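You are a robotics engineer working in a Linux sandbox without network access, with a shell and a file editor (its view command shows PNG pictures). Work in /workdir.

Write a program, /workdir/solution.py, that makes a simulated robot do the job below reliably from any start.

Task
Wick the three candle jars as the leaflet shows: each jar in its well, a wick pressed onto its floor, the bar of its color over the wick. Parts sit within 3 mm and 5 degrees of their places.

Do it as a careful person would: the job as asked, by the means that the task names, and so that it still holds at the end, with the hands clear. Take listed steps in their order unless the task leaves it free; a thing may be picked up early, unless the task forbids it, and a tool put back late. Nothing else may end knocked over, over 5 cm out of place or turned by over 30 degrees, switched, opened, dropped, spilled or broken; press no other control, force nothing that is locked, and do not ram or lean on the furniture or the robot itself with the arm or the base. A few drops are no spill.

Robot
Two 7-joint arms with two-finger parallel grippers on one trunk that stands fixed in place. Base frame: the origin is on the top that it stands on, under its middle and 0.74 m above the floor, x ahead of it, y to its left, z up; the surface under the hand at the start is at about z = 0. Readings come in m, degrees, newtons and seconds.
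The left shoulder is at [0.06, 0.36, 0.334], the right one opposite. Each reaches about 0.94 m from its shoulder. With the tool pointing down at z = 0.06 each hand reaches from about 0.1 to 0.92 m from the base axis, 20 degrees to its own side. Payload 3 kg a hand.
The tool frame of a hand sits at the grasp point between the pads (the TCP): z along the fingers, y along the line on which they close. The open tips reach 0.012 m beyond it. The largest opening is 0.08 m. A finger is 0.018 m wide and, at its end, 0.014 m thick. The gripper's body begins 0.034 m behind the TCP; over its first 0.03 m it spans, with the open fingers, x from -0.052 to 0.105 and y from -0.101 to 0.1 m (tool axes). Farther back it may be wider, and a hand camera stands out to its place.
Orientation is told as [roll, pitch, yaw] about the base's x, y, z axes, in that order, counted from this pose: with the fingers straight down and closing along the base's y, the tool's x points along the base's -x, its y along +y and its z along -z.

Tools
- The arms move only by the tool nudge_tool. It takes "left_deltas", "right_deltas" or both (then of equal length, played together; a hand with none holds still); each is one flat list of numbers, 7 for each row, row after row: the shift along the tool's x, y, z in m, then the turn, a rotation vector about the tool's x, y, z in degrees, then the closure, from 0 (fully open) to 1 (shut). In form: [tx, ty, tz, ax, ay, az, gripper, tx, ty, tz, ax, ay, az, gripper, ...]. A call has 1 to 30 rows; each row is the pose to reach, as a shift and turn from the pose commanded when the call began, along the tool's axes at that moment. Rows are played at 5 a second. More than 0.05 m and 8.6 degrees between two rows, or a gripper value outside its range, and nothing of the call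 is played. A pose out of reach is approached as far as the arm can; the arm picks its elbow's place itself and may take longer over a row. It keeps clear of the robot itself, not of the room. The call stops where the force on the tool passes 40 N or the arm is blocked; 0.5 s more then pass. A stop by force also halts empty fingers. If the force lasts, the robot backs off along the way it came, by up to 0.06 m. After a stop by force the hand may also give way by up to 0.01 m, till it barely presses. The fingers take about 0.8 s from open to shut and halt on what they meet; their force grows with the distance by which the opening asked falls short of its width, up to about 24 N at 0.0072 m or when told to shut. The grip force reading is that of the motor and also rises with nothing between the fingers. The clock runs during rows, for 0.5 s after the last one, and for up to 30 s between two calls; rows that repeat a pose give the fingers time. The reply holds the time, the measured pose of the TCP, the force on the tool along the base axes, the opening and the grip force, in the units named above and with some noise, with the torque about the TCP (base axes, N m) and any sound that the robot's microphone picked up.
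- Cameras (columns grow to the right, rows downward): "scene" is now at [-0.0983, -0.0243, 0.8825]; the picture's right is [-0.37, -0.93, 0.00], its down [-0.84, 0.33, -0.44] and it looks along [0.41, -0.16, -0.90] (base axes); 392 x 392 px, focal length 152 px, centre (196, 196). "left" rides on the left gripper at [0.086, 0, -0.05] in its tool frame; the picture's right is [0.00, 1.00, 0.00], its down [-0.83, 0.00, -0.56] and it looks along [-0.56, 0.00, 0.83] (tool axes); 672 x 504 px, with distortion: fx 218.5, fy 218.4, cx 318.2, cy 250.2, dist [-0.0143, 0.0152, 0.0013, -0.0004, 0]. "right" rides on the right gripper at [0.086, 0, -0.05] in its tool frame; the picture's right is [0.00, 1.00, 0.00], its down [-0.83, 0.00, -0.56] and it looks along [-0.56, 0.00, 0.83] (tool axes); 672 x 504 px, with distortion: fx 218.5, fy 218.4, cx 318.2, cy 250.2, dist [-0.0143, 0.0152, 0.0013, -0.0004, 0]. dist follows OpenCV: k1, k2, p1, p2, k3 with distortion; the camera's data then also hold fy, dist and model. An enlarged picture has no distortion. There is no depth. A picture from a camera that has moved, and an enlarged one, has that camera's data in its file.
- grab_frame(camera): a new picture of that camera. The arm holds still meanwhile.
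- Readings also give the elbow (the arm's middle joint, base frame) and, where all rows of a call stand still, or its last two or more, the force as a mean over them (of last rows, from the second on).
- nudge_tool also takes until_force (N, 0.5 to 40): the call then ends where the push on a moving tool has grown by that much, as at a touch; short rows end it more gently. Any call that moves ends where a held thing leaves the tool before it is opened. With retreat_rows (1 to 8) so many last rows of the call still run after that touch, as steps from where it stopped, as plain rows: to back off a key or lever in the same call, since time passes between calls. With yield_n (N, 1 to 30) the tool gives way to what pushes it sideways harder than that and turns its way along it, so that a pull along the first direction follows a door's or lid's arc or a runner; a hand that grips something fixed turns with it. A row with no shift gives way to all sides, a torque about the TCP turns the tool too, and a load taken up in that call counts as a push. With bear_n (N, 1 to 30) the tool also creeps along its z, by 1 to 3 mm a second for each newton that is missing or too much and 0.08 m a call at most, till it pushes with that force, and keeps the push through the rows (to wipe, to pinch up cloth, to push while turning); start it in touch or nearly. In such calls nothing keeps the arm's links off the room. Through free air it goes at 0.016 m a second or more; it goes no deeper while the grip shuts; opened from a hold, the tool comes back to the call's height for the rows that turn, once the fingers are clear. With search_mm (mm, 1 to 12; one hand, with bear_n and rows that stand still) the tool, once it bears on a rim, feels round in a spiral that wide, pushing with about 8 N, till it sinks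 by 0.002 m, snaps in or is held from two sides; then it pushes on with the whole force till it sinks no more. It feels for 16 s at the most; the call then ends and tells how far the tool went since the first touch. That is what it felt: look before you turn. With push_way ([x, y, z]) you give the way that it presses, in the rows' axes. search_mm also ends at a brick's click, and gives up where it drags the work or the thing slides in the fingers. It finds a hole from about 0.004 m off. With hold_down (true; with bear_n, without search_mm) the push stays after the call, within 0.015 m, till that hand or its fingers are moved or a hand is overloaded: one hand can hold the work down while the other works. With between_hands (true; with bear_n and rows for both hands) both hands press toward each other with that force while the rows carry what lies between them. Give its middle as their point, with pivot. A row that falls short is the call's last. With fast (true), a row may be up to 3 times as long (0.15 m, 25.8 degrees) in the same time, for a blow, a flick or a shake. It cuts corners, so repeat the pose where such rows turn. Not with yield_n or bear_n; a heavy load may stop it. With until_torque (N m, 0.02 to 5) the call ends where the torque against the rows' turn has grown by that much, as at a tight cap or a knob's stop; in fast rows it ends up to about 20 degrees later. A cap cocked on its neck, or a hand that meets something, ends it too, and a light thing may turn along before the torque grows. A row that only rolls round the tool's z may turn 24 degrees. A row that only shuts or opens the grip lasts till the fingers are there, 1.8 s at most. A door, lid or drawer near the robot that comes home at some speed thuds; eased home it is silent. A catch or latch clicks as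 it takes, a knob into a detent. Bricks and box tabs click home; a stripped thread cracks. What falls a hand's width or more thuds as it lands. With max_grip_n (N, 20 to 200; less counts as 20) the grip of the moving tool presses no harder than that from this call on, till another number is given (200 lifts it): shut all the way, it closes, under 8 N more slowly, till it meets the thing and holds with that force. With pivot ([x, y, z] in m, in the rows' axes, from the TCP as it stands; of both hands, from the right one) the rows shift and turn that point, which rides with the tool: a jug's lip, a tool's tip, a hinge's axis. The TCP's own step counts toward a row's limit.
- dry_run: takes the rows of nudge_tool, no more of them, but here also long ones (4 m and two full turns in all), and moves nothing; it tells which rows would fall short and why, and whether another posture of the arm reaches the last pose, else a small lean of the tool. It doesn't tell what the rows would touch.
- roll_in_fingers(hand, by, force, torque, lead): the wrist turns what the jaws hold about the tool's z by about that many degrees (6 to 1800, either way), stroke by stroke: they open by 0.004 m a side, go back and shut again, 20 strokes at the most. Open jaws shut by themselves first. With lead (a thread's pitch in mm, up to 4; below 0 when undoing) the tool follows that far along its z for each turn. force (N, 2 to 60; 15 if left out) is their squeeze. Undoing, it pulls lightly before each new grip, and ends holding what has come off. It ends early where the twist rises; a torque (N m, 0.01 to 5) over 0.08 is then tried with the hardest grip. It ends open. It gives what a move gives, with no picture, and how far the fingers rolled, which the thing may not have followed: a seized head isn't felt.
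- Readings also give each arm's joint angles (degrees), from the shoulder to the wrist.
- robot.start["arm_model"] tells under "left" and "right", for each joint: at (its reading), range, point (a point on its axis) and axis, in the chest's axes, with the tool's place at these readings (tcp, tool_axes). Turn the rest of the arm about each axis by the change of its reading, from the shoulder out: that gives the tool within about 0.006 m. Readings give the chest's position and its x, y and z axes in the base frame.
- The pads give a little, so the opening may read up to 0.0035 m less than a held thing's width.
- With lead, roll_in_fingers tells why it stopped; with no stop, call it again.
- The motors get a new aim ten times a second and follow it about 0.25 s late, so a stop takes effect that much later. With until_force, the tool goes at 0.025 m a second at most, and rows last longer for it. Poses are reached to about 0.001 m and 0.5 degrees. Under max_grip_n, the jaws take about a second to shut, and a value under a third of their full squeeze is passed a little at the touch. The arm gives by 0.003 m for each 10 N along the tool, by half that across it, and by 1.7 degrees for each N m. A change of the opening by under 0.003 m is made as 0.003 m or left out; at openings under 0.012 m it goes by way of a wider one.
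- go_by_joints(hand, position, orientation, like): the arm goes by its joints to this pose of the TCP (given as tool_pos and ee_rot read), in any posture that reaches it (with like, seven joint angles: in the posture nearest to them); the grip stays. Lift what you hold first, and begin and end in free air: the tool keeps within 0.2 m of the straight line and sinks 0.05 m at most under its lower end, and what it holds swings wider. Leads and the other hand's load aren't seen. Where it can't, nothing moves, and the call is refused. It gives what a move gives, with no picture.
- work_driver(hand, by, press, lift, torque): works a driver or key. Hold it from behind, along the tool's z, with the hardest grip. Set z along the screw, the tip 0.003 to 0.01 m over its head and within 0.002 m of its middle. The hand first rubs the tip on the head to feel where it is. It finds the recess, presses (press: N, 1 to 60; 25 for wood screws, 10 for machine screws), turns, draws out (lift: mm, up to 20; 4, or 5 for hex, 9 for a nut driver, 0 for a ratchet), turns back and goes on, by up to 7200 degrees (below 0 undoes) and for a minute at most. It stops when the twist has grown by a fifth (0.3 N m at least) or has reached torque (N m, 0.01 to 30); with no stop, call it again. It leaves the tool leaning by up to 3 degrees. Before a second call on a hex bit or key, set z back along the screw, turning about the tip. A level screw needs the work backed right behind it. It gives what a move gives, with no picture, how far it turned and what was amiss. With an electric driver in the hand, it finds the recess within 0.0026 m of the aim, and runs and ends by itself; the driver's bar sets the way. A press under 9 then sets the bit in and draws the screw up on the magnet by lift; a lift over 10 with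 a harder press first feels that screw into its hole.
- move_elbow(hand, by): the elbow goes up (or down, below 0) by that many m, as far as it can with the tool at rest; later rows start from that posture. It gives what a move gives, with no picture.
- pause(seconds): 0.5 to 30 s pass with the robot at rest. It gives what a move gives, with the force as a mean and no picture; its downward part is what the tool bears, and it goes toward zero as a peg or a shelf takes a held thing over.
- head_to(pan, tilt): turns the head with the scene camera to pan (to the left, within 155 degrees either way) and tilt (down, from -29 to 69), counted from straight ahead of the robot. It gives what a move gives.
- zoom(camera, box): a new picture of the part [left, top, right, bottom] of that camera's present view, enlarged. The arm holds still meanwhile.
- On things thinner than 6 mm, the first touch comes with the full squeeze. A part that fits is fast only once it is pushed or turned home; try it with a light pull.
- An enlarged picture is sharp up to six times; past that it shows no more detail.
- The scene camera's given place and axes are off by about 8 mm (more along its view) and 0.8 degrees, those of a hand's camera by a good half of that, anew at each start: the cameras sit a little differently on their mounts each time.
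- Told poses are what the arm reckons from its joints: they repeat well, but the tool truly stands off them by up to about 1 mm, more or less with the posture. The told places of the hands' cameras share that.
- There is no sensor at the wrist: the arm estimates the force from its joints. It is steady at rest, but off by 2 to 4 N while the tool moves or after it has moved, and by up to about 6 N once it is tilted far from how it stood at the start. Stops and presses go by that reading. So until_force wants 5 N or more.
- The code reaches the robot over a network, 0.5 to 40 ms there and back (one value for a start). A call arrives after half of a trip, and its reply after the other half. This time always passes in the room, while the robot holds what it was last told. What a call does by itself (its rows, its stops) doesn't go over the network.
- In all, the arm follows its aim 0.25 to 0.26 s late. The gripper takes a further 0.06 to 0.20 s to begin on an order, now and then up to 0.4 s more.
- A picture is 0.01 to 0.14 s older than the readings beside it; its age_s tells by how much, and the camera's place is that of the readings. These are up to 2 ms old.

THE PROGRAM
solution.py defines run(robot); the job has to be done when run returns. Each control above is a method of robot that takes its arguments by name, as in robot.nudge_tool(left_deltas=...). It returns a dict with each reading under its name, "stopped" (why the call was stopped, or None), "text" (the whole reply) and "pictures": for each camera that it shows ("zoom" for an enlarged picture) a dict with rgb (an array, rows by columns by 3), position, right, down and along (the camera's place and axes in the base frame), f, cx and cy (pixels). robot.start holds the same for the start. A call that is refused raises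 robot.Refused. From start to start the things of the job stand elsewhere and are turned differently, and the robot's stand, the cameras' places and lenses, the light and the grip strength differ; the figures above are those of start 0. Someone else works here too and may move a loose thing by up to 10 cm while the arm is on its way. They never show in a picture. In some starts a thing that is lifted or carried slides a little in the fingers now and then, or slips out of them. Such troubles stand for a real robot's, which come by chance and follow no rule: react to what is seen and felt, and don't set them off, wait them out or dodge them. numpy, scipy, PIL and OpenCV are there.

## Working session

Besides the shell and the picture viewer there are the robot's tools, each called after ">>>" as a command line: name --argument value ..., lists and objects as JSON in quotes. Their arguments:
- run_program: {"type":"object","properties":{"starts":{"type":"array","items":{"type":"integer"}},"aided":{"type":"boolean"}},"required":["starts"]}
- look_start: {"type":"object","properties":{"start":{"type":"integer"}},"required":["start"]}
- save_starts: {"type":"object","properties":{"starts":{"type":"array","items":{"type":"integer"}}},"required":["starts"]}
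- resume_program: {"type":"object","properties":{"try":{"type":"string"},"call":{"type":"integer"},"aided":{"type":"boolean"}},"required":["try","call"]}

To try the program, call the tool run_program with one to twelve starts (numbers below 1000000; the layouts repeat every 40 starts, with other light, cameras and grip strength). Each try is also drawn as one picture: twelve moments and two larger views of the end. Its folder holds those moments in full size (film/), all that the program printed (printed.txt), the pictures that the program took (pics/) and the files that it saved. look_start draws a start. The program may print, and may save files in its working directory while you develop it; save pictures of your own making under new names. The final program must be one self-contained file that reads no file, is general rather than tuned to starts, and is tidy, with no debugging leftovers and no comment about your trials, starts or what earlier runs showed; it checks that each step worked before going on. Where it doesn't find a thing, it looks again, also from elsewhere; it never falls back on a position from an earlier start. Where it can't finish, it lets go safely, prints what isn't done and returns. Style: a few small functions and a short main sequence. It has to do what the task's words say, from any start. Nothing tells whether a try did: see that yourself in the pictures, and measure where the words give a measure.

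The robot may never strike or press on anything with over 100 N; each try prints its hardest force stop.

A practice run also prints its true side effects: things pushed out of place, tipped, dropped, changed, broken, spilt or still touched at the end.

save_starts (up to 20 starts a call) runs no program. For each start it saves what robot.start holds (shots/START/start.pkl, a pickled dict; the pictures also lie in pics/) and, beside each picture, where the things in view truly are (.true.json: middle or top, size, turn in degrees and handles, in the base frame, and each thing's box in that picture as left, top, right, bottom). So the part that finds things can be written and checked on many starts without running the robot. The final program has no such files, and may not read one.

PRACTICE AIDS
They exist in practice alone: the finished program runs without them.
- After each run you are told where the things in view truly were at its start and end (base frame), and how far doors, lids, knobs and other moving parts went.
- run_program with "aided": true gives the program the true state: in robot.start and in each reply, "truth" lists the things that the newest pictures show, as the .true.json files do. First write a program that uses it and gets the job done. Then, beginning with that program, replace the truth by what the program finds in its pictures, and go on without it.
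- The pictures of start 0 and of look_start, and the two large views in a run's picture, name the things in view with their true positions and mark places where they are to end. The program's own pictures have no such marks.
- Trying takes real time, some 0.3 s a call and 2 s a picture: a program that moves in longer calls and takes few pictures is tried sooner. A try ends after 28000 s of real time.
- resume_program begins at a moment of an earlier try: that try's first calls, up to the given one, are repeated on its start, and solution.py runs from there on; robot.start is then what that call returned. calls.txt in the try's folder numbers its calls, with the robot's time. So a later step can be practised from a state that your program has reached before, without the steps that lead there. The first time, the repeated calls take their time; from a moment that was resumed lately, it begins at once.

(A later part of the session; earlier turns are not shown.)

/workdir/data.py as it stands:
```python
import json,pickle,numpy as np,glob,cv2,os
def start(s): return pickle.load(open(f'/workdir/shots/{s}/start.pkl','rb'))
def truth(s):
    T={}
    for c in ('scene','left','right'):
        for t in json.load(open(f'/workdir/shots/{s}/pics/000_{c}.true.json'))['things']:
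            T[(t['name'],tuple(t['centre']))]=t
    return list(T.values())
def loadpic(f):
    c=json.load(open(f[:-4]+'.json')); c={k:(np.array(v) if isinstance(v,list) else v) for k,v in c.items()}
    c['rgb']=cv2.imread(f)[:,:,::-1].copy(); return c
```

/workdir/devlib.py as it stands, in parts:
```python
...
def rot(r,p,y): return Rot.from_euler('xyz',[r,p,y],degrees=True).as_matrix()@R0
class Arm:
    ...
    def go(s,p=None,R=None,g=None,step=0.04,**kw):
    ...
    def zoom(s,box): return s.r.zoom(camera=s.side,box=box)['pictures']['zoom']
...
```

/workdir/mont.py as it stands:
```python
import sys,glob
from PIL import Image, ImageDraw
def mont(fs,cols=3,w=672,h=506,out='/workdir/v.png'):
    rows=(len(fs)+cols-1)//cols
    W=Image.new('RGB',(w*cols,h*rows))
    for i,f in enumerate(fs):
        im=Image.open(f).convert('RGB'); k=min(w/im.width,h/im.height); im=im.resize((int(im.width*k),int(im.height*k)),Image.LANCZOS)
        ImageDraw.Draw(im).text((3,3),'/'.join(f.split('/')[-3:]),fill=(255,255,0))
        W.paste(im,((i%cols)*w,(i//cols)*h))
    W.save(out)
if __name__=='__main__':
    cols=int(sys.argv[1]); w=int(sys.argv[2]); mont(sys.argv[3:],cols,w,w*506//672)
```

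View /workdir/v.png

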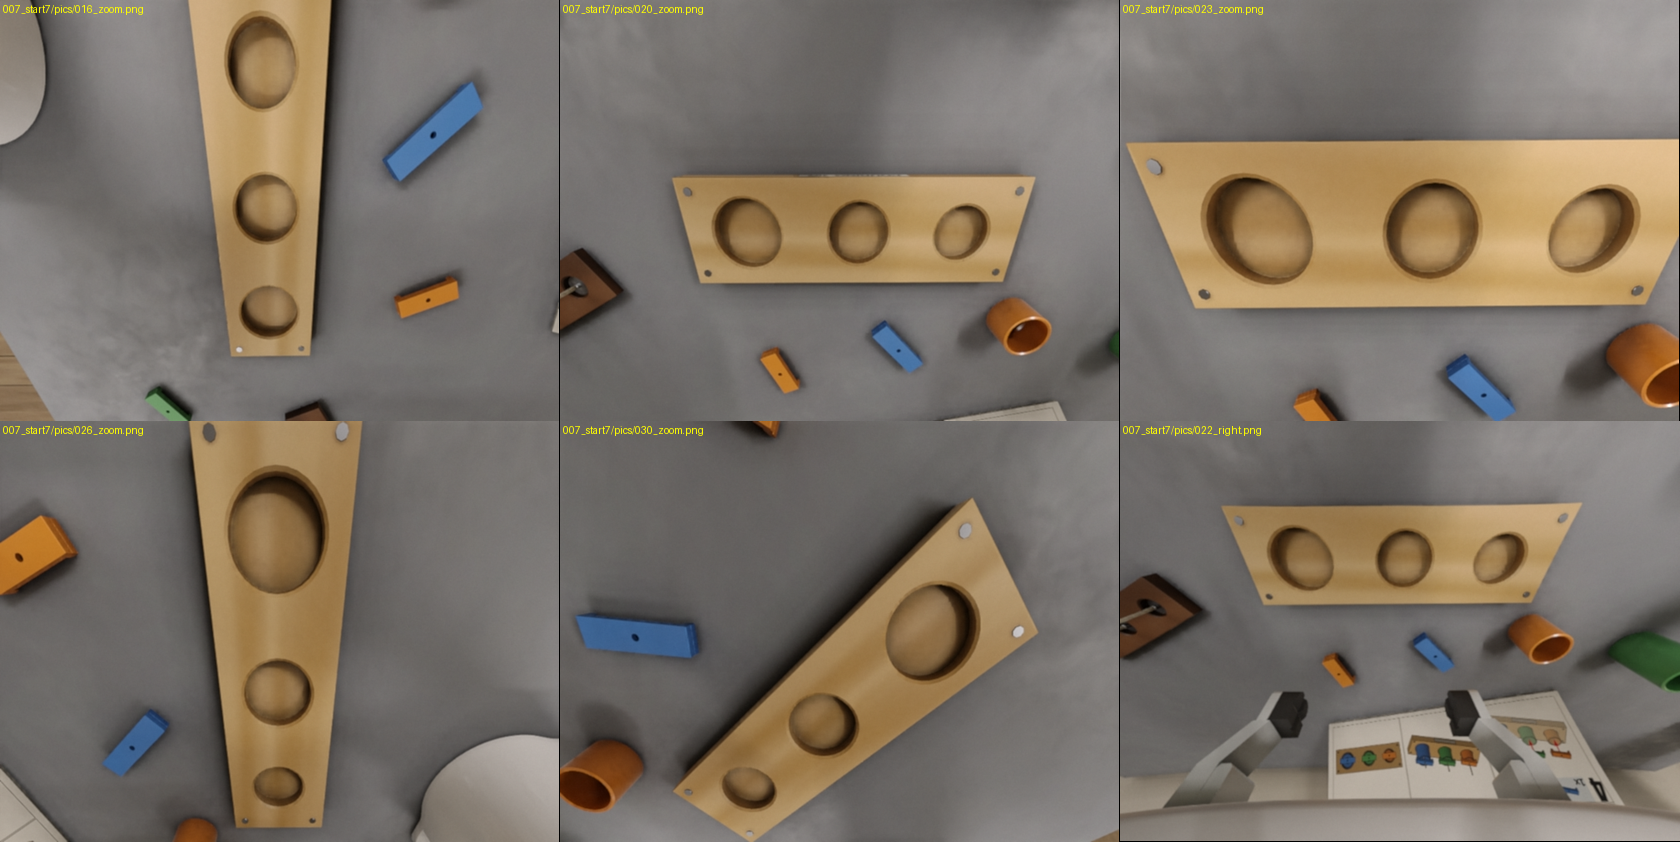

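```bash
cd /workdir; cat > fit_tray.py <<'E'
from data import *
from scipy.optimize import least_squares
from scipy.spatial.transform import Rotation as Rot
from scipy import ndimage as ndi
np.set_printoptions(precision=5,suppress=True,linewidth=200)
P=[loadpic(f) for f in sorted(glob.glob('runs/007_start7/pics/*zoom.png'))[:5]]
def cam(p,e):
    A=np.stack([p['right'],p['down'],p['along']],1); return p['position']+A@e[:3], A@Rot.from_rotvec(e[3:6]).as_matrix()
def proj(p,X,e=np.zeros(7)):
    c,A=cam(p,e); q=(X-c)@A; return q[...,:2]/q[...,2:]*p['f']*(1+e[6])+[p['cx'],p['cy']]
def screws(p):
    im=p['rgb'].astype('f'); s=(im[...,0]-im[...,2])/(im.sum(2)+20)
    wood=s>0.08; holes=ndi.binary_fill_holes(wood)&~wood
    l,n=ndi.label(holes); out=[]
    for k in range(1,n+1):
        m=l==k
        if m.sum()>15: 
            r,c=ndi.center_of_mass(m); out.append((c+.5,r+.5,m.sum()))
    return np.array(out)
S=[screws(p) for p in P]
def model(x):
    a=x[2]; u=np.array([np.cos(a),np.sin(a),0]); v=np.array([-u[1],u[0],0]); c=np.array([x[0],x[1],x[3]])
    return np.array([c+u*i*x[4]+v*j*x[5] for i in(-1,1) for j in(-1,1)])
x0=np.array([.3226,-.299,np.radians(-45),0.025,.135,.035])
obs=[]
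for p,s in zip(P,S):
    for k,q in enumerate(proj(p,model(x0))):
        d=np.linalg.norm(s[:,:2]-q,axis=1)
        if d.min()<35: obs.append((p,k,s[d.argmin(),:2]))
print(len(obs))
for freef in (0,1):
    def res(y): 
        e=y[6:].copy(); e[6]*=freef
        return np.concatenate([proj(p,model(y[:6])[k],e)-q for p,k,q in obs]+[y[6:9]/0.004*.3,y[9:12]/0.008*.3,y[12:]/0.02*.3])
    r=least_squares(res,np.r_[x0,np.zeros(7)]); print(r.x[:6],np.degrees(r.x[2]),r.x[6:9],np.degrees(r.x[9:12]),r.x[12],np.round(r.fun[:-7],1))
    if not freef: y=r.x.copy(); y[12]=0
# rectify
a=y[2]; u=np.array([np.cos(a),np.sin(a),0]); v=np.array([-u[1],u[0],0]); ims=[]
U,V=np.meshgrid(np.arange(-.16,.16,.0002),np.arange(-.05,.05,.0002))
for p in (P[2],P[4]):
    X=np.array([y[0],y[1],y[3]])+U[...,None]*u+V[...,None]*v; q=(proj(p,X,y[6:])-.5).astype('f')
    ims.append(cv2.remap(p['rgb'],q[...,0],q[...,1],cv2.INTER_CUBIC))
cv2.imwrite('v.png',np.vstack(ims)[:,:,::-1])
E
python3 fit_tray.py
```

```text
8
[ 0.30549 -0.28827 -0.79197  0.02315  0.13527  0.03416] -45.37679205934848 [ 0.00634 -0.00361 -0.00243] [-0.10514 -0.1955   0.63838] 0.0 [-0.7  0.1 -0.2 -0.2 -0.2  0.3  0.4  0.1  0.5 -0.1 -0.4  0.2  0.2 -0.4  0.  -0.2]
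[ 0.30539 -0.28824 -0.79119  0.02317  0.13554  0.03422] -45.331606979152 [ 0.00634 -0.00356 -0.00237] [-0.12511 -0.17032  0.60429] -0.002656493406552605 [-0.7  0.1 -0.2 -0.1 -0.2  0.4  0.4  0.1  0.4 -0.1 -0.3  0.2  0.1 -0.5  0.1 -0.1]
```

View /workdir/v.png

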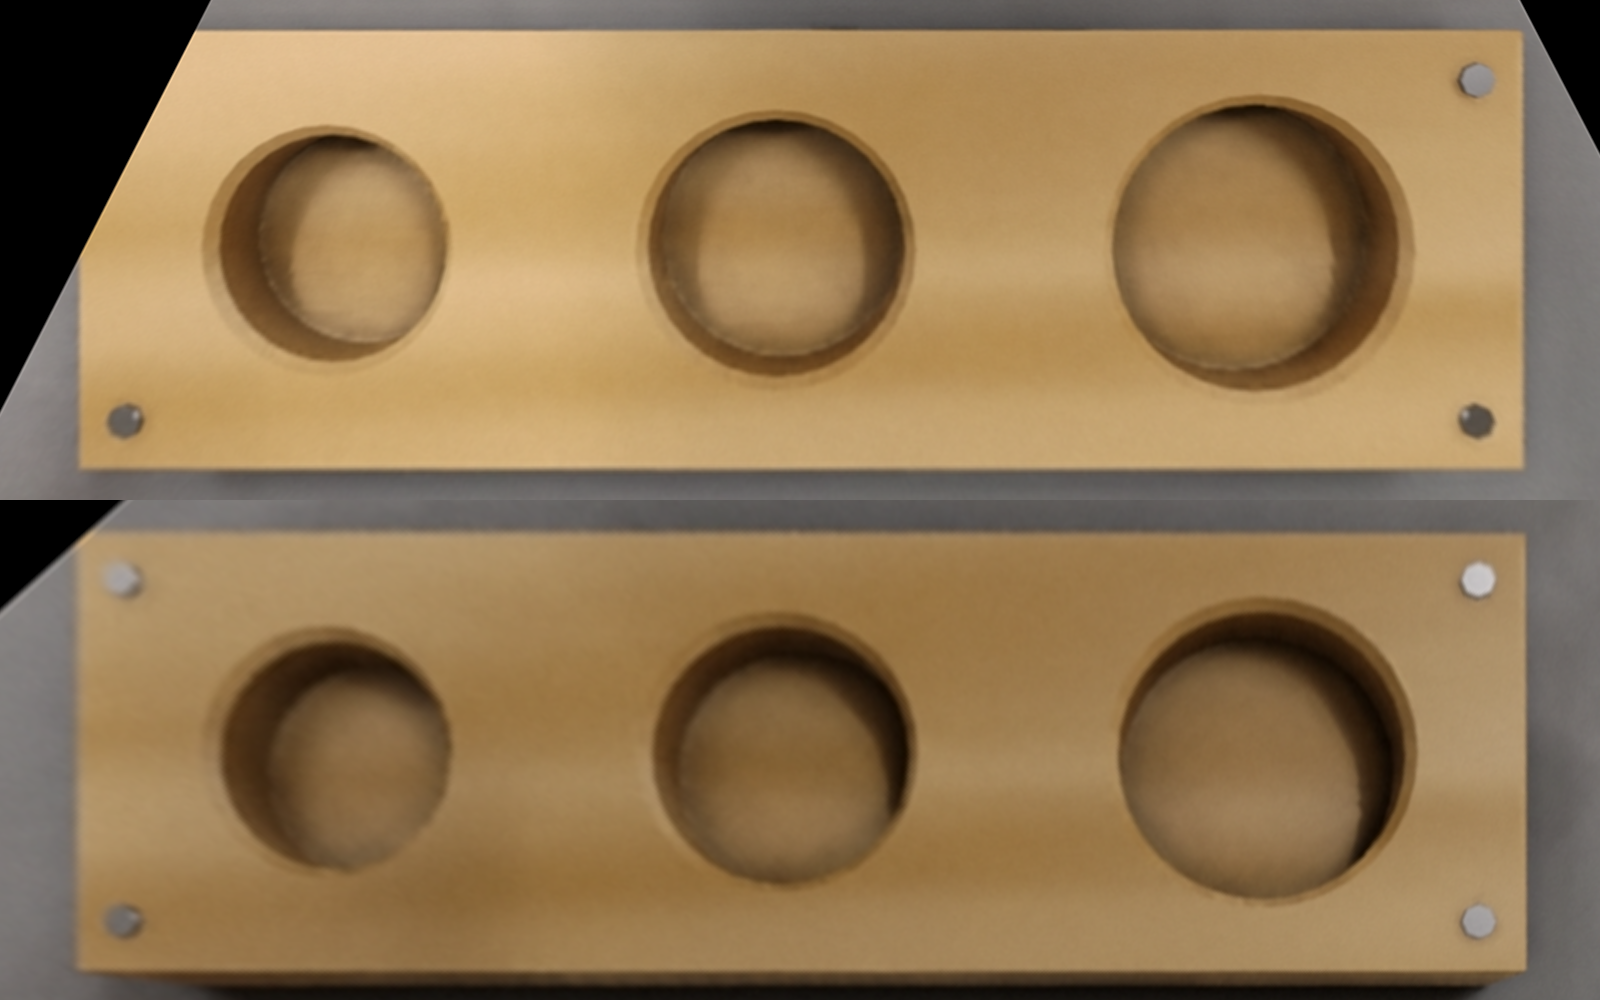

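```bash
cd /workdir; sed -i 's/x0=np.array(\[.3226,-.299,np.radians(-45),0.025,.135,.035\])/x0=np.array([.3055,-.288,np.radians(-45.3),0.025,.135,.034])/; s/enumerate(proj(p,model(x0)))/enumerate(proj(p,model(x0),np.array([.006,-.0036,-.002,0,0,0.01,0])))/' fit_tray.py; cat >> fit_tray.py <<'E'
def W(l): return np.array([y[0],y[1],0])+l[...,:1]*u+l[...,1:2]*v+l[...,2:]*np.array([0,0,1.])
def samp(p,l):
    q=(proj(p,W(l),y[6:])-.5).astype('f'); return cv2.remap(p['rgb'].astype('f'),q[...,0],q[...,1],cv2.INTER_LINEAR,borderValue=np.nan)
# edge score over (centre, radius, z)
th=np.linspace(0,2*np.pi,120,endpoint=False); D=np.stack([np.cos(th),np.sin(th),0*th],1)
for c0,r0 in((-.0948,.0225),(-.0048,.0255),(.0924,.0285)):
    res=[]
    for z in np.arange(.006,.026,.0005):
      for dc in np.arange(-.002,.0021,.0004):
        rs=np.arange(r0-.001,r0+.004,.0002)
        l=np.array([c0+dc,0,z])+rs[:,None,None]*D
        sc=0
        for p in P:
            g=np.log(samp(p,l).sum(-1)+10); g=np.nan_to_num(np.abs(g[2:]-g[:-2])); sc=sc+np.sqrt(g).mean(1)
        res.append((sc.max(),z,c0+dc,rs[1+sc.argmax()]))
    res=np.array(res)
    for lo,hi in((.006,.016),(.016,.0215),(.0215,.026)):
        r=res[(res[:,1]>=lo)&(res[:,1]<hi)]; print(r[r[:,0].argmax()])
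for ax,val in((0,.1445),(0,-.1445),(1,.0435),(1,-.0435)):
    res=[]
    for z in np.arange(.018,.028,.0003):
        t=np.linspace(-.04,.04,60)*(1 if ax==0 else 3); rs=val+np.arange(-.003,.003,.0001)
        l=np.zeros((len(rs),60,3)); l[...,ax]=rs[:,None]; l[...,1-ax]=t; l[...,2]=z; sc=0
        for p in P:
            g=np.log(samp(p,l)+10); g=np.nan_to_num(np.abs(g[2:]-g[:-2])).sum(-1); sc=sc+g.mean(1)
        res.append((sc.max(),z,rs[1+sc.argmax()]))
    res=np.array(res); print(ax,res[res[:,0].argmax()])
E
python3 fit_tray.py
```

```text
12
[ 0.30566 -0.28814 -0.79574  0.0231   0.1354   0.03416] -45.59272088181899 [ 0.00611 -0.00342 -0.00238] [-0.09027 -0.24807  0.84887] 0.0 [-0.4  0.1 -0.2 -0.1 -0.3  0.4  0.5  0.   0.4 -0.1 -0.5  0.3  0.2  0.1  0.  -0.   0.2 -0.5  0.  -0.3 -0.1 -0.  -0.1  0. ]
[ 0.30565 -0.28813 -0.7959   0.02307  0.13544  0.03417] -45.601946457226646 [ 0.00611 -0.00343 -0.00235] [-0.09232 -0.25125  0.85748] -0.00037268089931407093 [-0.4  0.1 -0.1 -0.1 -0.3  0.4  0.5  0.   0.4 -0.1 -0.5  0.3  0.2  0.1  0.  -0.   0.2 -0.6  0.  -0.3 -0.1 -0.  -0.1  0. ]
[ 1.26143  0.0155  -0.0968   0.0227 ]
[ 1.87184  0.0205  -0.0952   0.0229 ]
[ 1.77758  0.0215  -0.0948   0.0229 ]
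[ 1.43182  0.0155  -0.006    0.0273 ]
[ 2.06455  0.0205  -0.0052   0.0259 ]
[ 1.96279  0.0215  -0.0048   0.0257 ]
[1.49122 0.0155  0.0928  0.0295 ]
[2.13274 0.0205  0.092   0.0289 ]
[2.02834 0.0215  0.092   0.0289 ]
0 [0.75717 0.0225  0.1451 ]
0 [ 0.36012  0.0234  -0.1447 ]
1 [1.8888 0.0198 0.0454]
1 [ 1.01244  0.0222  -0.0441 ]
```

```bash
cd /workdir; cat > kin.py <<'E'
import numpy as np
from scipy.spatial.transform import Rotation as Rot
class Chain:
    def __init__(s,start,side):
        m=start['arm_model'][side]; o=np.array(start['chest position']); A=np.array(start['chest axes']).T
        s.at=np.array(m['at']); s.lo,s.hi=np.array(m['range']).T
        s.point=np.array(m['point'])@A.T+o; s.axis=np.array(m['axis'])@A.T; s.axis/=np.linalg.norm(s.axis,axis=1)[:,None]
        s.tcp=A@m['tcp']+o; s.R=Rot.from_matrix(A@np.array(m['tool_axes']).T).as_matrix()
    def fk(s,q):
        q=np.atleast_2d(q); R=np.tile(np.eye(3),(len(q),1,1)); t=np.zeros((len(q),3)); P=[];A=[]
        for j in range(7):
            P.append(R@s.point[j]+t); A.append(R@s.axis[j])
            R=R@Rot.from_rotvec(np.radians(q[:,j]-s.at[j])[:,None]*s.axis[j]).as_matrix(); t=P[-1]-R@s.point[j]
        return R@s.tcp+t,R@s.R,np.stack(P,1),np.stack(A,1)
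    def ik(s,p,R,q,margin=4,n=60):
        q=np.array(q,float); mid=(s.lo+s.hi)/2; half=(s.hi-s.lo)/2
        for k in range(n):
            p1,R1,P,A=s.fk(q)
            e=np.hstack([p-p1,0.2*Rot.from_matrix(R@R1.transpose(0,2,1)).as_rotvec()])
            J=np.concatenate([np.cross(A,p1[:,None]-P),0.2*A],2)
            Ji=J@np.linalg.inv(J.transpose(0,2,1)@J+1e-4*np.eye(6))
            x=(q-mid)/(half); push=-np.sign(x)*np.maximum(0,1-(half-abs(q-mid))/25)**2*0.25
            push[:,2]-=np.radians(q[:,2])*0.08
            push*=k<n-10
            dq=np.degrees(push+(Ji@(e[...,None]-J.transpose(0,2,1)@push[...,None]))[...,0])
            q=np.clip(q+dq/np.maximum(1,abs(dq).max(1)/15)[:,None],s.lo+margin,s.hi-margin)
        return q,np.linalg.norm(e,axis=1)
E
cat > t.py <<'E'
from data import *; from kin import *; from devlib import rot
import time
np.set_printoptions(precision=0,suppress=True,linewidth=200)
C=Chain(start(7),'right'); print(C.fk(C.at)[0]*1000)
for r in (0.14,0.18,0.215,0.25,0.28,0.31,0.35,0.42):
  for z in (0.03,0.1,0.19,0.27):
    p=np.array([.06+r*np.cos(.4),-.36+r*np.sin(.4),z])
    seeds=[[23,0,0,140,0,40,0],[0,10,20,150,150,-20,100],[45,10,-20,150,-150,-20,-100]]
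    t=time.time(); q,e=C.ik(p,rot(0,0,-45),seeds)
    print(r,z,*[qq if ee<1e-3 else '-' for qq,ee in zip(q,e)])
print(time.time()-t)
E
python3 t.py
```

```text
[[ 434. -461.  269.]]
0.14 0.03 - - -
0.14 0.1 - - -
0.14 0.19 - - -
0.14 0.27 - - -
0.18 0.03 - - [  10.   14.   -2.  165. -146.   -1. -161.]
0.18 0.1 - - -
0.18 0.19 - - -
0.18 0.27 - - -
0.215 0.03 - - [  21.   17.  -11.  159. -144.   -6. -160.]
0.215 0.1 - - [  83.    7.  -67.  159. -160.  -19. -138.]
0.215 0.19 - - -
0.215 0.27 - - -
0.25 0.03 - - [  30.   20.  -17.  152. -144.  -10. -157.]
0.25 0.1 - - [  68.   11.  -52.  153. -157.  -22. -140.]
0.25 0.19 - - -
0.25 0.27 - [-27. -79.  49. 169.  48.  86.  26.] -
0.28 0.03 - [136.  83. -69. 166. 109.  78.  14.] [  34.   23.  -20.  147. -145.  -14. -153.]
0.28 0.1 - [141.  83. -85. 170.  94.  82.  16.] [  61.   14.  -45.  147. -155.  -24. -141.]
0.28 0.19 - - -
0.28 0.27 [ 20. -48.   3. 169.   2.  58.  66.] - -
0.31 0.03 [ 24.  13.   1. 169.   6.  -2.  63.] [129.  80. -71. 161. 105.  74.  13.] [  37.   26.  -22.  141. -147.  -17. -150.]
0.31 0.1 - [134.  80. -85. 164.  92.  80.  15.] [  56.   18.  -40.  142. -154.  -27. -141.]
0.31 0.19 - [ 137.   80. -105.  164.   73.   85.   18.] -
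0.31 0.27 [ 21. -40.   2. 165.   2.  55.  67.] - -
0.35 0.03 [ 25.  15.  -1. 162.   6.   3.  64.] [121.  77. -72. 154. 101.  71.  12.] [  39.   31.  -23.  133. -148.  -22. -146.]
0.35 0.1 [ 23.  -1.   0. 165.   0.  16.  68.] [126.  78. -85. 157.  90.  77.  15.] -
0.35 0.19 [ 22. -20.   1. 164.   1.  36.  67.] [ 129.   78. -102.  157.   74.   84.   17.] -
0.35 0.27 [ 22. -31.   1. 159.   1.  52.  67.] - -
0.42 0.03 [ 26.  20.  -2. 150.   4.  10.  65.] [108.  69. -71. 142.  92.  62.  14.] -
0.42 0.1 [ 23.   7.  -0. 152.   0.  21.  68.] [114.  66. -82. 145.  82.  66.  17.] -
0.42 0.19 [ 23.  -8.   0. 152.   0.  36.  68.] [119.  68. -98. 145.  71.  76.  20.] -
0.42 0.27 [ 22. -17.   1. 147.   0.  50.  68.] [ 123.   62. -109.  142.   58.   79.   24.] -
0.05419921875
```

```bash
cd /workdir; cat > exp.py <<'E'
def run(robot):
    L=Arm(robot,'left'); Rr=Arm(robot,'right')
    L.go([0.45,0.05,0.45])
    Rr.go([0.42,-0.35,0.42],rot(0,0,0),g=0.5)
    L.go([0.334,-0.05,0.45],rot(-50,0,0))
    L.go([0.42,-0.1,0.45],rot(0,0,-90)@Rot.from_euler('y',56,degrees=True).as_matrix())
    for yaw in (0,90,45,-90):
        Rr.go([0.42,-0.35,0.42],rot(0,0,yaw)); L.zoom([168,100,468,400]); print('POSE',Rr.p.tolist(),Rr.last['right_ee_rot'],Rr.last['right_joint angles'])
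    L.go([0.45,0.05,0.45],rot(0,0,0))
    Rr.go([0.42,-0.35,0.3],rot(0,0,0))
    Rr.go([0.3,-0.15,0.3],rot(0,0,90))
    Rr.go([0.25,-0.12,0.2],rot(0,-20,150)); Rr.zoom([0,0,672,504])
    Rr.go([0.25,0.0,0.25],rot(0,-20,170)); Rr.zoom([0,0,672,504])
E
cat devlib.py exp.py > solution.py
```

```text
(no output)
```

>>> run_program --starts '[7]'

```text
start 7: the program ran to its end; ended at 31 s after 19 calls; force stops 0; side effects: pressed on workroom wall west with the arm or base; picture: runs/008_start7/film.png
truly, at the start (base frame, m): orange candle jar middle [0.248, -0.099, 0.023], turned -118.0 degrees; orange centering bar middle [0.48, -0.232, 0.008], turned -112.0 degrees; green candle jar middle [0.158, 0.034, 0.029], turned -87.0 degrees; green centering bar middle [0.378, -0.555, 0.008], turned 167.0 degrees; blue candle jar middle [0.025, -0.166, 0.035], turned -77.0 degrees; blue centering bar middle [0.358, -0.157, 0.008], turned 88.0 degrees; wick middle [0.537, -0.446, 0.052], turned -18.0 degrees; wick middle [0.589, -0.463, 0.052], turned -18.0 degrees; wick middle [0.642, -0.48, 0.052], turned -18.0 degrees; leaflet middle [0.493, 0.038, 0.133], turned -31.0 degrees; wick holder middle [0.589, -0.463, 0.007], turned -18.0 degrees
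truly, at the end (base frame, m): orange candle jar middle [0.248, -0.099, 0.023], turned -118.0 degrees; orange centering bar middle [0.48, -0.232, 0.008], turned -112.0 degrees; green candle jar middle [0.158, 0.034, 0.029], turned -87.0 degrees; blue candle jar middle [0.025, -0.166, 0.035], turned -77.0 degrees; blue centering bar middle [0.358, -0.157, 0.008], turned 88.0 degrees; wick middle [0.537, -0.446, 0.052], turned -18.0 degrees; wick middle [0.589, -0.463, 0.052], turned -18.0 degrees; wick middle [0.642, -0.48, 0.052], turned -18.0 degrees; leaflet middle [0.493, 0.038, 0.133], turned -31.0 degrees
go [0.45 0.05 0.45] -> [0.4495 0.0497 0.45  ] [-0.2, -0.1, 0.0] w 0.0799 F [-0.4 -0.6 -2. ] None t 1.8 []
go [ 0.42 -0.35  0.42] -> [ 0.4193 -0.3501  0.4201] [-0.1, -0.1, 0.0] w 0.04 F [ 0.   0.4 -0.8] None t 3.3 []
go [ 0.334 -0.05   0.45 ] -> [ 0.3342 -0.0501  0.4504] [-49.8, -0.1, 0.0] w 0.0799 F [-0.4 -0.4 -2.1] None t 5.2 []
go [ 0.42 -0.1   0.45] -> [ 0.4029 -0.0895  0.449 ] [-2.9, 40.2, -71.8] w 0.0799 F [0.3 0.1 0.3] None t 10.0 []
go [ 0.42 -0.35  0.42] -> [ 0.4201 -0.3497  0.4201] [0.0, 0.0, 0.0] w 0.04 F [ 0.5 -1.3  1. ] None t 10.7 []
POSE [0.4201, -0.3497, 0.4201] [0.0, 0.0, 0.0] [-10.4, -36.8, 9.6, 139.8, 5.9, 76.7, -4.1]
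go [ 0.42 -0.35  0.42] -> [ 0.4202 -0.3504  0.4198] [0.1, 0.1, 90.2] w 0.04 F [ 0.4  0.3 -0.8] None t 13.7 []
POSE [0.4202, -0.3504, 0.4198] [0.1, 0.1, 90.2] [9.3, -36.4, -6.2, 139.8, -3.8, 76.6, -84.9]
go [ 0.42 -0.35  0.42] -> [ 0.4205 -0.3504  0.4197] [0.2, -0.2, 44.6] w 0.04 F [-0.1  0.  -0.9] None t 15.5 []
POSE [0.4205, -0.3504, 0.4197] [0.2, -0.2, 44.6] [-0.5, -36.2, 1.5, 139.9, 1.2, 76.3, -44.2]
go [ 0.42 -0.35  0.42] -> [ 0.4198 -0.3502  0.4205] [0.3, -0.1, -90.1] w 0.04 F [0.6 0.2 0.1] None t 19.4 []
POSE [0.4198, -0.3502, 0.4205] [0.3, -0.1, -90.1] [-9.8, -37.0, 9.1, 140.1, 5.6, 76.4, 86.2]
go [0.45 0.05 0.45] -> [ 0.4129 -0.0266  0.4491] [6.0, 16.8, -29.4] w 0.0799 F [ 0.9  0.7 -1. ] stopped in row 8 (left hand): the arm was blocked (forearm on something outside); the commanded pose is now the measured one t 22.3 []
go [ 0.42 -0.35  0.3 ] -> [ 0.4201 -0.3492  0.2995] [0.2, 0.3, 0.5] w 0.04 F [0.5 1.  0.5] None t 25.2 []
go [ 0.3  -0.15  0.3 ] -> [ 0.3003 -0.1499  0.2989] [-0.4, 0.1, 89.7] w 0.04 F [ 0.4 -0.5  0. ] None t 28.3 []
go [ 0.25 -0.12  0.2 ] -> [ 0.2497 -0.1202  0.1996] [0.0, -19.8, 150.1] w 0.04 F [ 0.8 -0.2 -0.2] None t 30.4 []
go [0.25 0.   0.25] -> [ 0.2503 -0.0794  0.2173] [-0.1, -20.2, 156.9] w 0.04 F [ 0.3 -0.7  0.7] None t 31.4 []
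```

```bash
cd /workdir; D=$(ls -d runs/*|tail -1); python3 mont.py 3 560 $D/pics/*zoom.png
```

```text
(no output)
```

View /workdir/v.png

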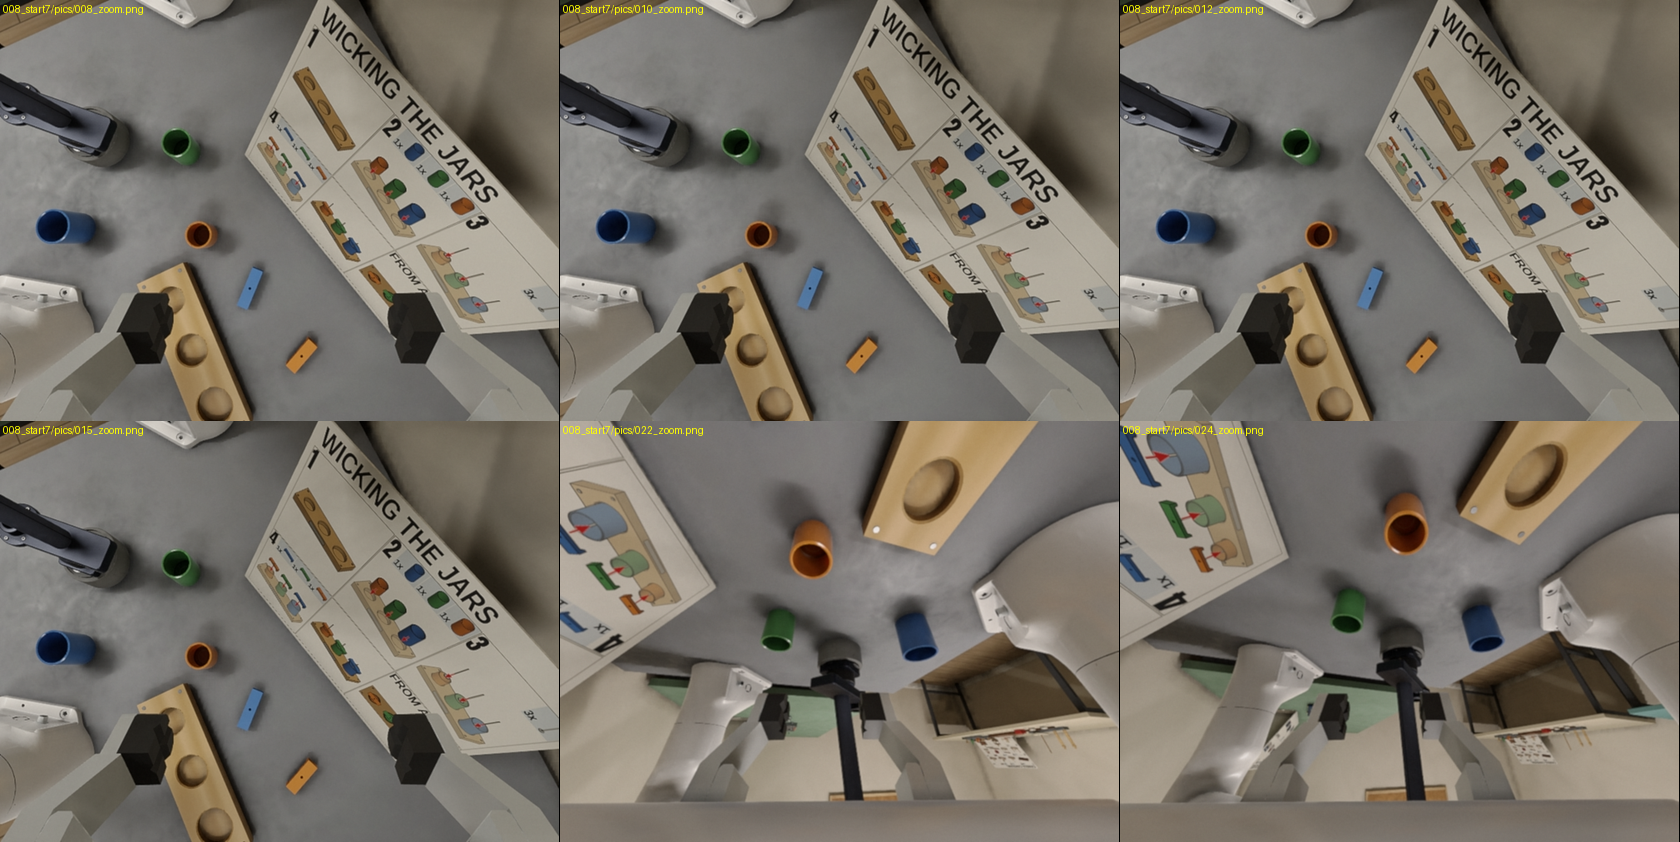

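```bash
cd /workdir; cat > exp.py <<'E'
def run(robot):
    L=Arm(robot,'left'); Rr=Arm(robot,'right')
    L.go([0.45,0.0,0.45])
    Rr.go([0.42,-0.4,0.42],rot(0,0,0),g=0.5)
    L.go([0.40,-0.12,0.45],rot(0,-50,-90))
    for yaw in (0,90,45,-90):
        Rr.go([0.42,-0.4,0.42],rot(0,0,yaw)); L.zoom([188,140,448,400]); print('POSE',Rr.p.tolist(),Rr.last['right_ee_rot'],Rr.last['right_joint angles'])
    L.go([0.45,0.0,0.45],rot(0,0,0))
    L.zoom([0,0,672,504])
    Rr.go([0.42,-0.35,0.3],rot(0,0,0))
    Rr.go([0.3,-0.25,0.3],rot(0,-30,120));Rr.zoom([0,0,672,504])
    Rr.go([0.1,-0.14,0.25],rot(0,-30,100)); Rr.zoom([0,0,672,504])
E
cat devlib.py exp.py > solution.py
```

```text
(no output)
```

>>> run_program --starts '[7]' --aided true

```text
start 7: the program ran to its end; ended at 28 s after 18 calls; force stops 0; side effects: none; picture: runs/009_start7/film.png
truly, at the start (base frame, m): orange candle jar middle [0.248, -0.099, 0.023], turned -118.0 degrees; orange centering bar middle [0.48, -0.232, 0.008], turned -112.0 degrees; green candle jar middle [0.158, 0.034, 0.029], turned -87.0 degrees; green centering bar middle [0.378, -0.555, 0.008], turned 167.0 degrees; blue candle jar middle [0.025, -0.166, 0.035], turned -77.0 degrees; blue centering bar middle [0.358, -0.157, 0.008], turned 88.0 degrees; wick middle [0.537, -0.446, 0.052], turned -18.0 degrees; wick middle [0.589, -0.463, 0.052], turned -18.0 degrees; wick middle [0.642, -0.48, 0.052], turned -18.0 degrees; leaflet middle [0.493, 0.038, 0.133], turned -31.0 degrees; wick holder middle [0.589, -0.463, 0.007], turned -18.0 degrees
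truly, at the end (base frame, m): orange candle jar middle [0.248, -0.099, 0.023], turned -118.0 degrees; orange centering bar middle [0.48, -0.232, 0.008], turned -112.0 degrees; green candle jar middle [0.158, 0.034, 0.029], turned -87.0 degrees; blue candle jar middle [0.025, -0.166, 0.035], turned -77.0 degrees; blue centering bar middle [0.358, -0.157, 0.008], turned 88.0 degrees; wick middle [0.537, -0.446, 0.052], turned -18.0 degrees; wick middle [0.589, -0.463, 0.052], turned -18.0 degrees; wick middle [0.642, -0.48, 0.052], turned -18.0 degrees; leaflet middle [0.493, 0.038, 0.133], turned -31.0 degrees
go [0.45 0.   0.45] -> [0.4494 0.0007 0.4496] [-0.2, -0.1, 0.0] w 0.0799 F [-0.2  1.2 -1.4] None t 1.6 []
go [ 0.42 -0.4   0.42] -> [ 0.4198 -0.4002  0.42  ] [-0.1, -0.1, 0.0] w 0.04 F [ 0.7  1.1 -1.6] None t 3.1 []
go [ 0.4  -0.12  0.45] -> [ 0.4002 -0.1205  0.4501] [-0.2, -49.9, -89.8] w 0.0799 F [-0.3  1.2 -2.3] None t 6.2 []
go [ 0.42 -0.4   0.42] -> [ 0.4198 -0.4003  0.4198] [0.0, 0.0, 0.0] w 0.04 F [ 0.6  1.  -1.3] None t 6.9 []
POSE [0.4198, -0.4003, 0.4198] [0.0, 0.0, 0.0] [-13.4, -36.1, 5.6, 139.7, 3.4, 76.3, -9.7]
go [ 0.42 -0.4   0.42] -> [ 0.4204 -0.3995  0.4201] [0.1, 0.0, 90.2] w 0.04 F [ 0.   0.3 -0.2] None t 9.9 []
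POSE [0.4204, -0.3995, 0.4201] [0.1, 0.0, 90.2] [6.4, -36.4, -10.1, 139.5, -6.1, 76.7, -90.5]
go [ 0.42 -0.4   0.42] -> [ 0.42   -0.3999  0.4197] [0.2, 0.1, 44.5] w 0.04 F [ 0.8 -0.3 -0.2] None t 11.6 []
POSE [0.42, -0.3999, 0.4197] [0.2, 0.1, 44.5] [-3.5, -35.8, -2.2, 139.6, -1.3, 76.4, -49.6]
go [ 0.42 -0.4   0.42] -> [ 0.4196 -0.4003  0.4202] [0.2, 0.1, -90.0] w 0.04 F [-0.4  0.2 -0.8] None t 15.6 []
POSE [0.4196, -0.4003, 0.4202] [0.2, 0.1, -90.0] [-33.7, -39.2, 21.4, 139.4, 13.8, 77.9, 70.3]
go [0.45 0.   0.45] -> [0.4502 0.0005 0.4502] [-0.1, 0.0, 0.2] w 0.0799 F [-1.   1.5 -0.5] None t 18.9 []
go [ 0.42 -0.35  0.3 ] -> [ 0.4205 -0.3501  0.2998] [0.0, 0.3, 0.5] w 0.04 F [ 1.1 -0.8 -0.3] None t 21.9 []
go [ 0.3  -0.25  0.3 ] -> [ 0.2997 -0.25    0.2994] [-0.4, -29.8, 120.4] w 0.04 F [-0.7 -0.1  0.1] None t 25.6 []
go [ 0.1  -0.14  0.25] -> [ 0.2308 -0.2105  0.2824] [-0.1, -29.7, 112.8] w 0.04 F [ 0.   1.4 -0.3] None t 27.5 []
```

```bash
cd /workdir; D=$(ls -d runs/*|tail -1); cat > t.py <<'E'
from data import *; from devlib import rot
import sys,re,itertools
D=sys.argv[1]; fs=sorted(glob.glob(D+'/pics/*zoom.png'))
poses=[eval('['+l[5:].strip().replace('] [','],[')+']') for l in open(D+'/printed.txt') if l.startswith('POSE')]
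for i,(f,(p,r,q)) in enumerate(zip(fs,poses)):
    c=loadpic(f); im=c['rgb'][:,:,::-1].copy(); R=rot(*r)
    def pr(l):
        d=np.array(p)+R@np.array(l)-c['position']; return (int(c['cx']+c['f']*(d@c['right'])/(d@c['along'])),int(c['cy']+c['f']*(d@c['down'])/(d@c['along'])))
    ax=0 if i in(0,2) else 1
    for a in np.arange(-.12,.121,.02):
        for z in np.arange(-.22,.021,.02):
            l=[0,0,z]; l[ax]=a; cv2.circle(im,pr(l),2 if (abs(a)<1e-6 or abs(z)<1e-6) else 1,(0,0,255),-1)
    cv2.imwrite(f'/tmp/h{i}.png',im)
E
python3 t.py $D; python3 mont.py 3 672 /tmp/h[0-3].png $(ls $D/pics/*zoom.png | tail -2)
```

```text
(no output)
```

View /workdir/v.png

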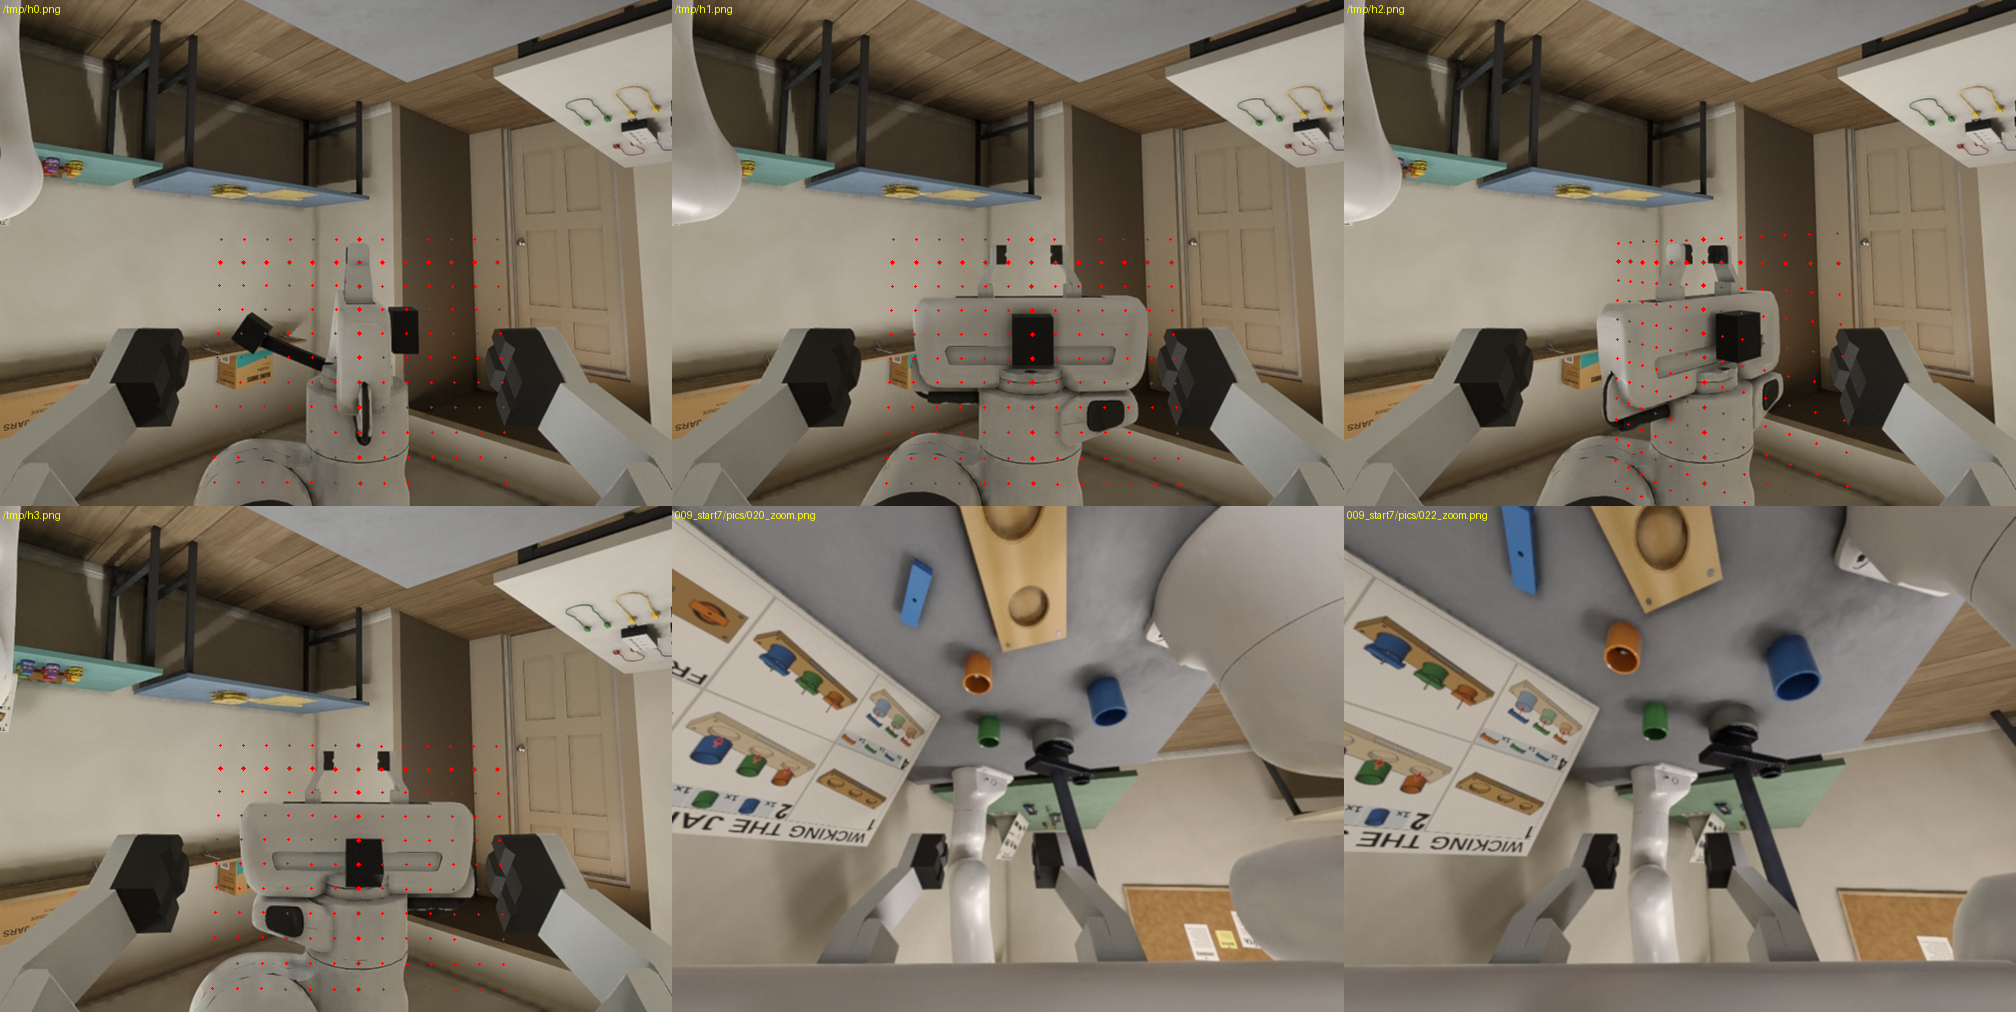

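```bash
cd /workdir; cat > t.py <<'E'
from data import *
fs=['runs/008_start7/pics/008_zoom.png','runs/009_start7/pics/020_zoom.png','runs/009_start7/pics/022_zoom.png','runs/008_start7/pics/024_zoom.png','runs/004_start7/pics/001_zoom.png','runs/004_start7/pics/000_scene.png']
th=np.linspace(0,2*np.pi,30)
def circ(x,y,z,r): return np.stack([x+r*np.cos(th),y+r*np.sin(th),z+0*th],1)
def rect(x0,x1,y0,y1,z): return np.array([[x0,y0,z],[x1,y0,z],[x1,y1,z],[x0,y1,z],[x0,y0,z]])
a=np.radians(-31); u=np.array([np.cos(a),np.sin(a),0]); v=np.array([-u[1],u[0],0]); c=np.array([.493,.038,0]); Z=np.array([0,0,1.])
leaf=np.array([c-u*.21-v*.0965,c+u*.21-v*.0965,c+u*.21+v*.055+Z*.265,c-u*.21+v*.055+Z*.265,c-u*.21-v*.0965])
C=[circ(.04,0,0,.04),circ(.04,0,.035,.04),rect(-.06,.075,-.03,.03,.075),np.array([[.02,0,.075],[-.02,0,.5],[-.06,0,.88]]),leaf,rect(-.095,.13,-.455,-.265,0),circ(.06,-.36,.14,.06),circ(.06,-.36,0,.075)]
for i,f in enumerate(fs):
    p=loadpic(f); k=2; im=cv2.resize(p['rgb'][:,:,::-1],None,fx=k,fy=k,interpolation=cv2.INTER_CUBIC)
    for X in C:
        d=X-p['position']; z=d@p['along']
        if (z<0.01).any(): X=X[z>0.01]; d=X-p['position']; z=d@p['along']
        q=np.stack([p['cx']+p['f']*(d@p['right'])/z,p['cy']+p['f']*(d@p['down'])/z],1)*k
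        cv2.polylines(im,[q.astype(np.int32)],False,(0,0,255),1,cv2.LINE_AA)
    cv2.imwrite(f'/tmp/h{i}.png',im)
E
python3 t.py; python3 mont.py 3 672 /tmp/h[0-5].png
```

```text
(no output)
```

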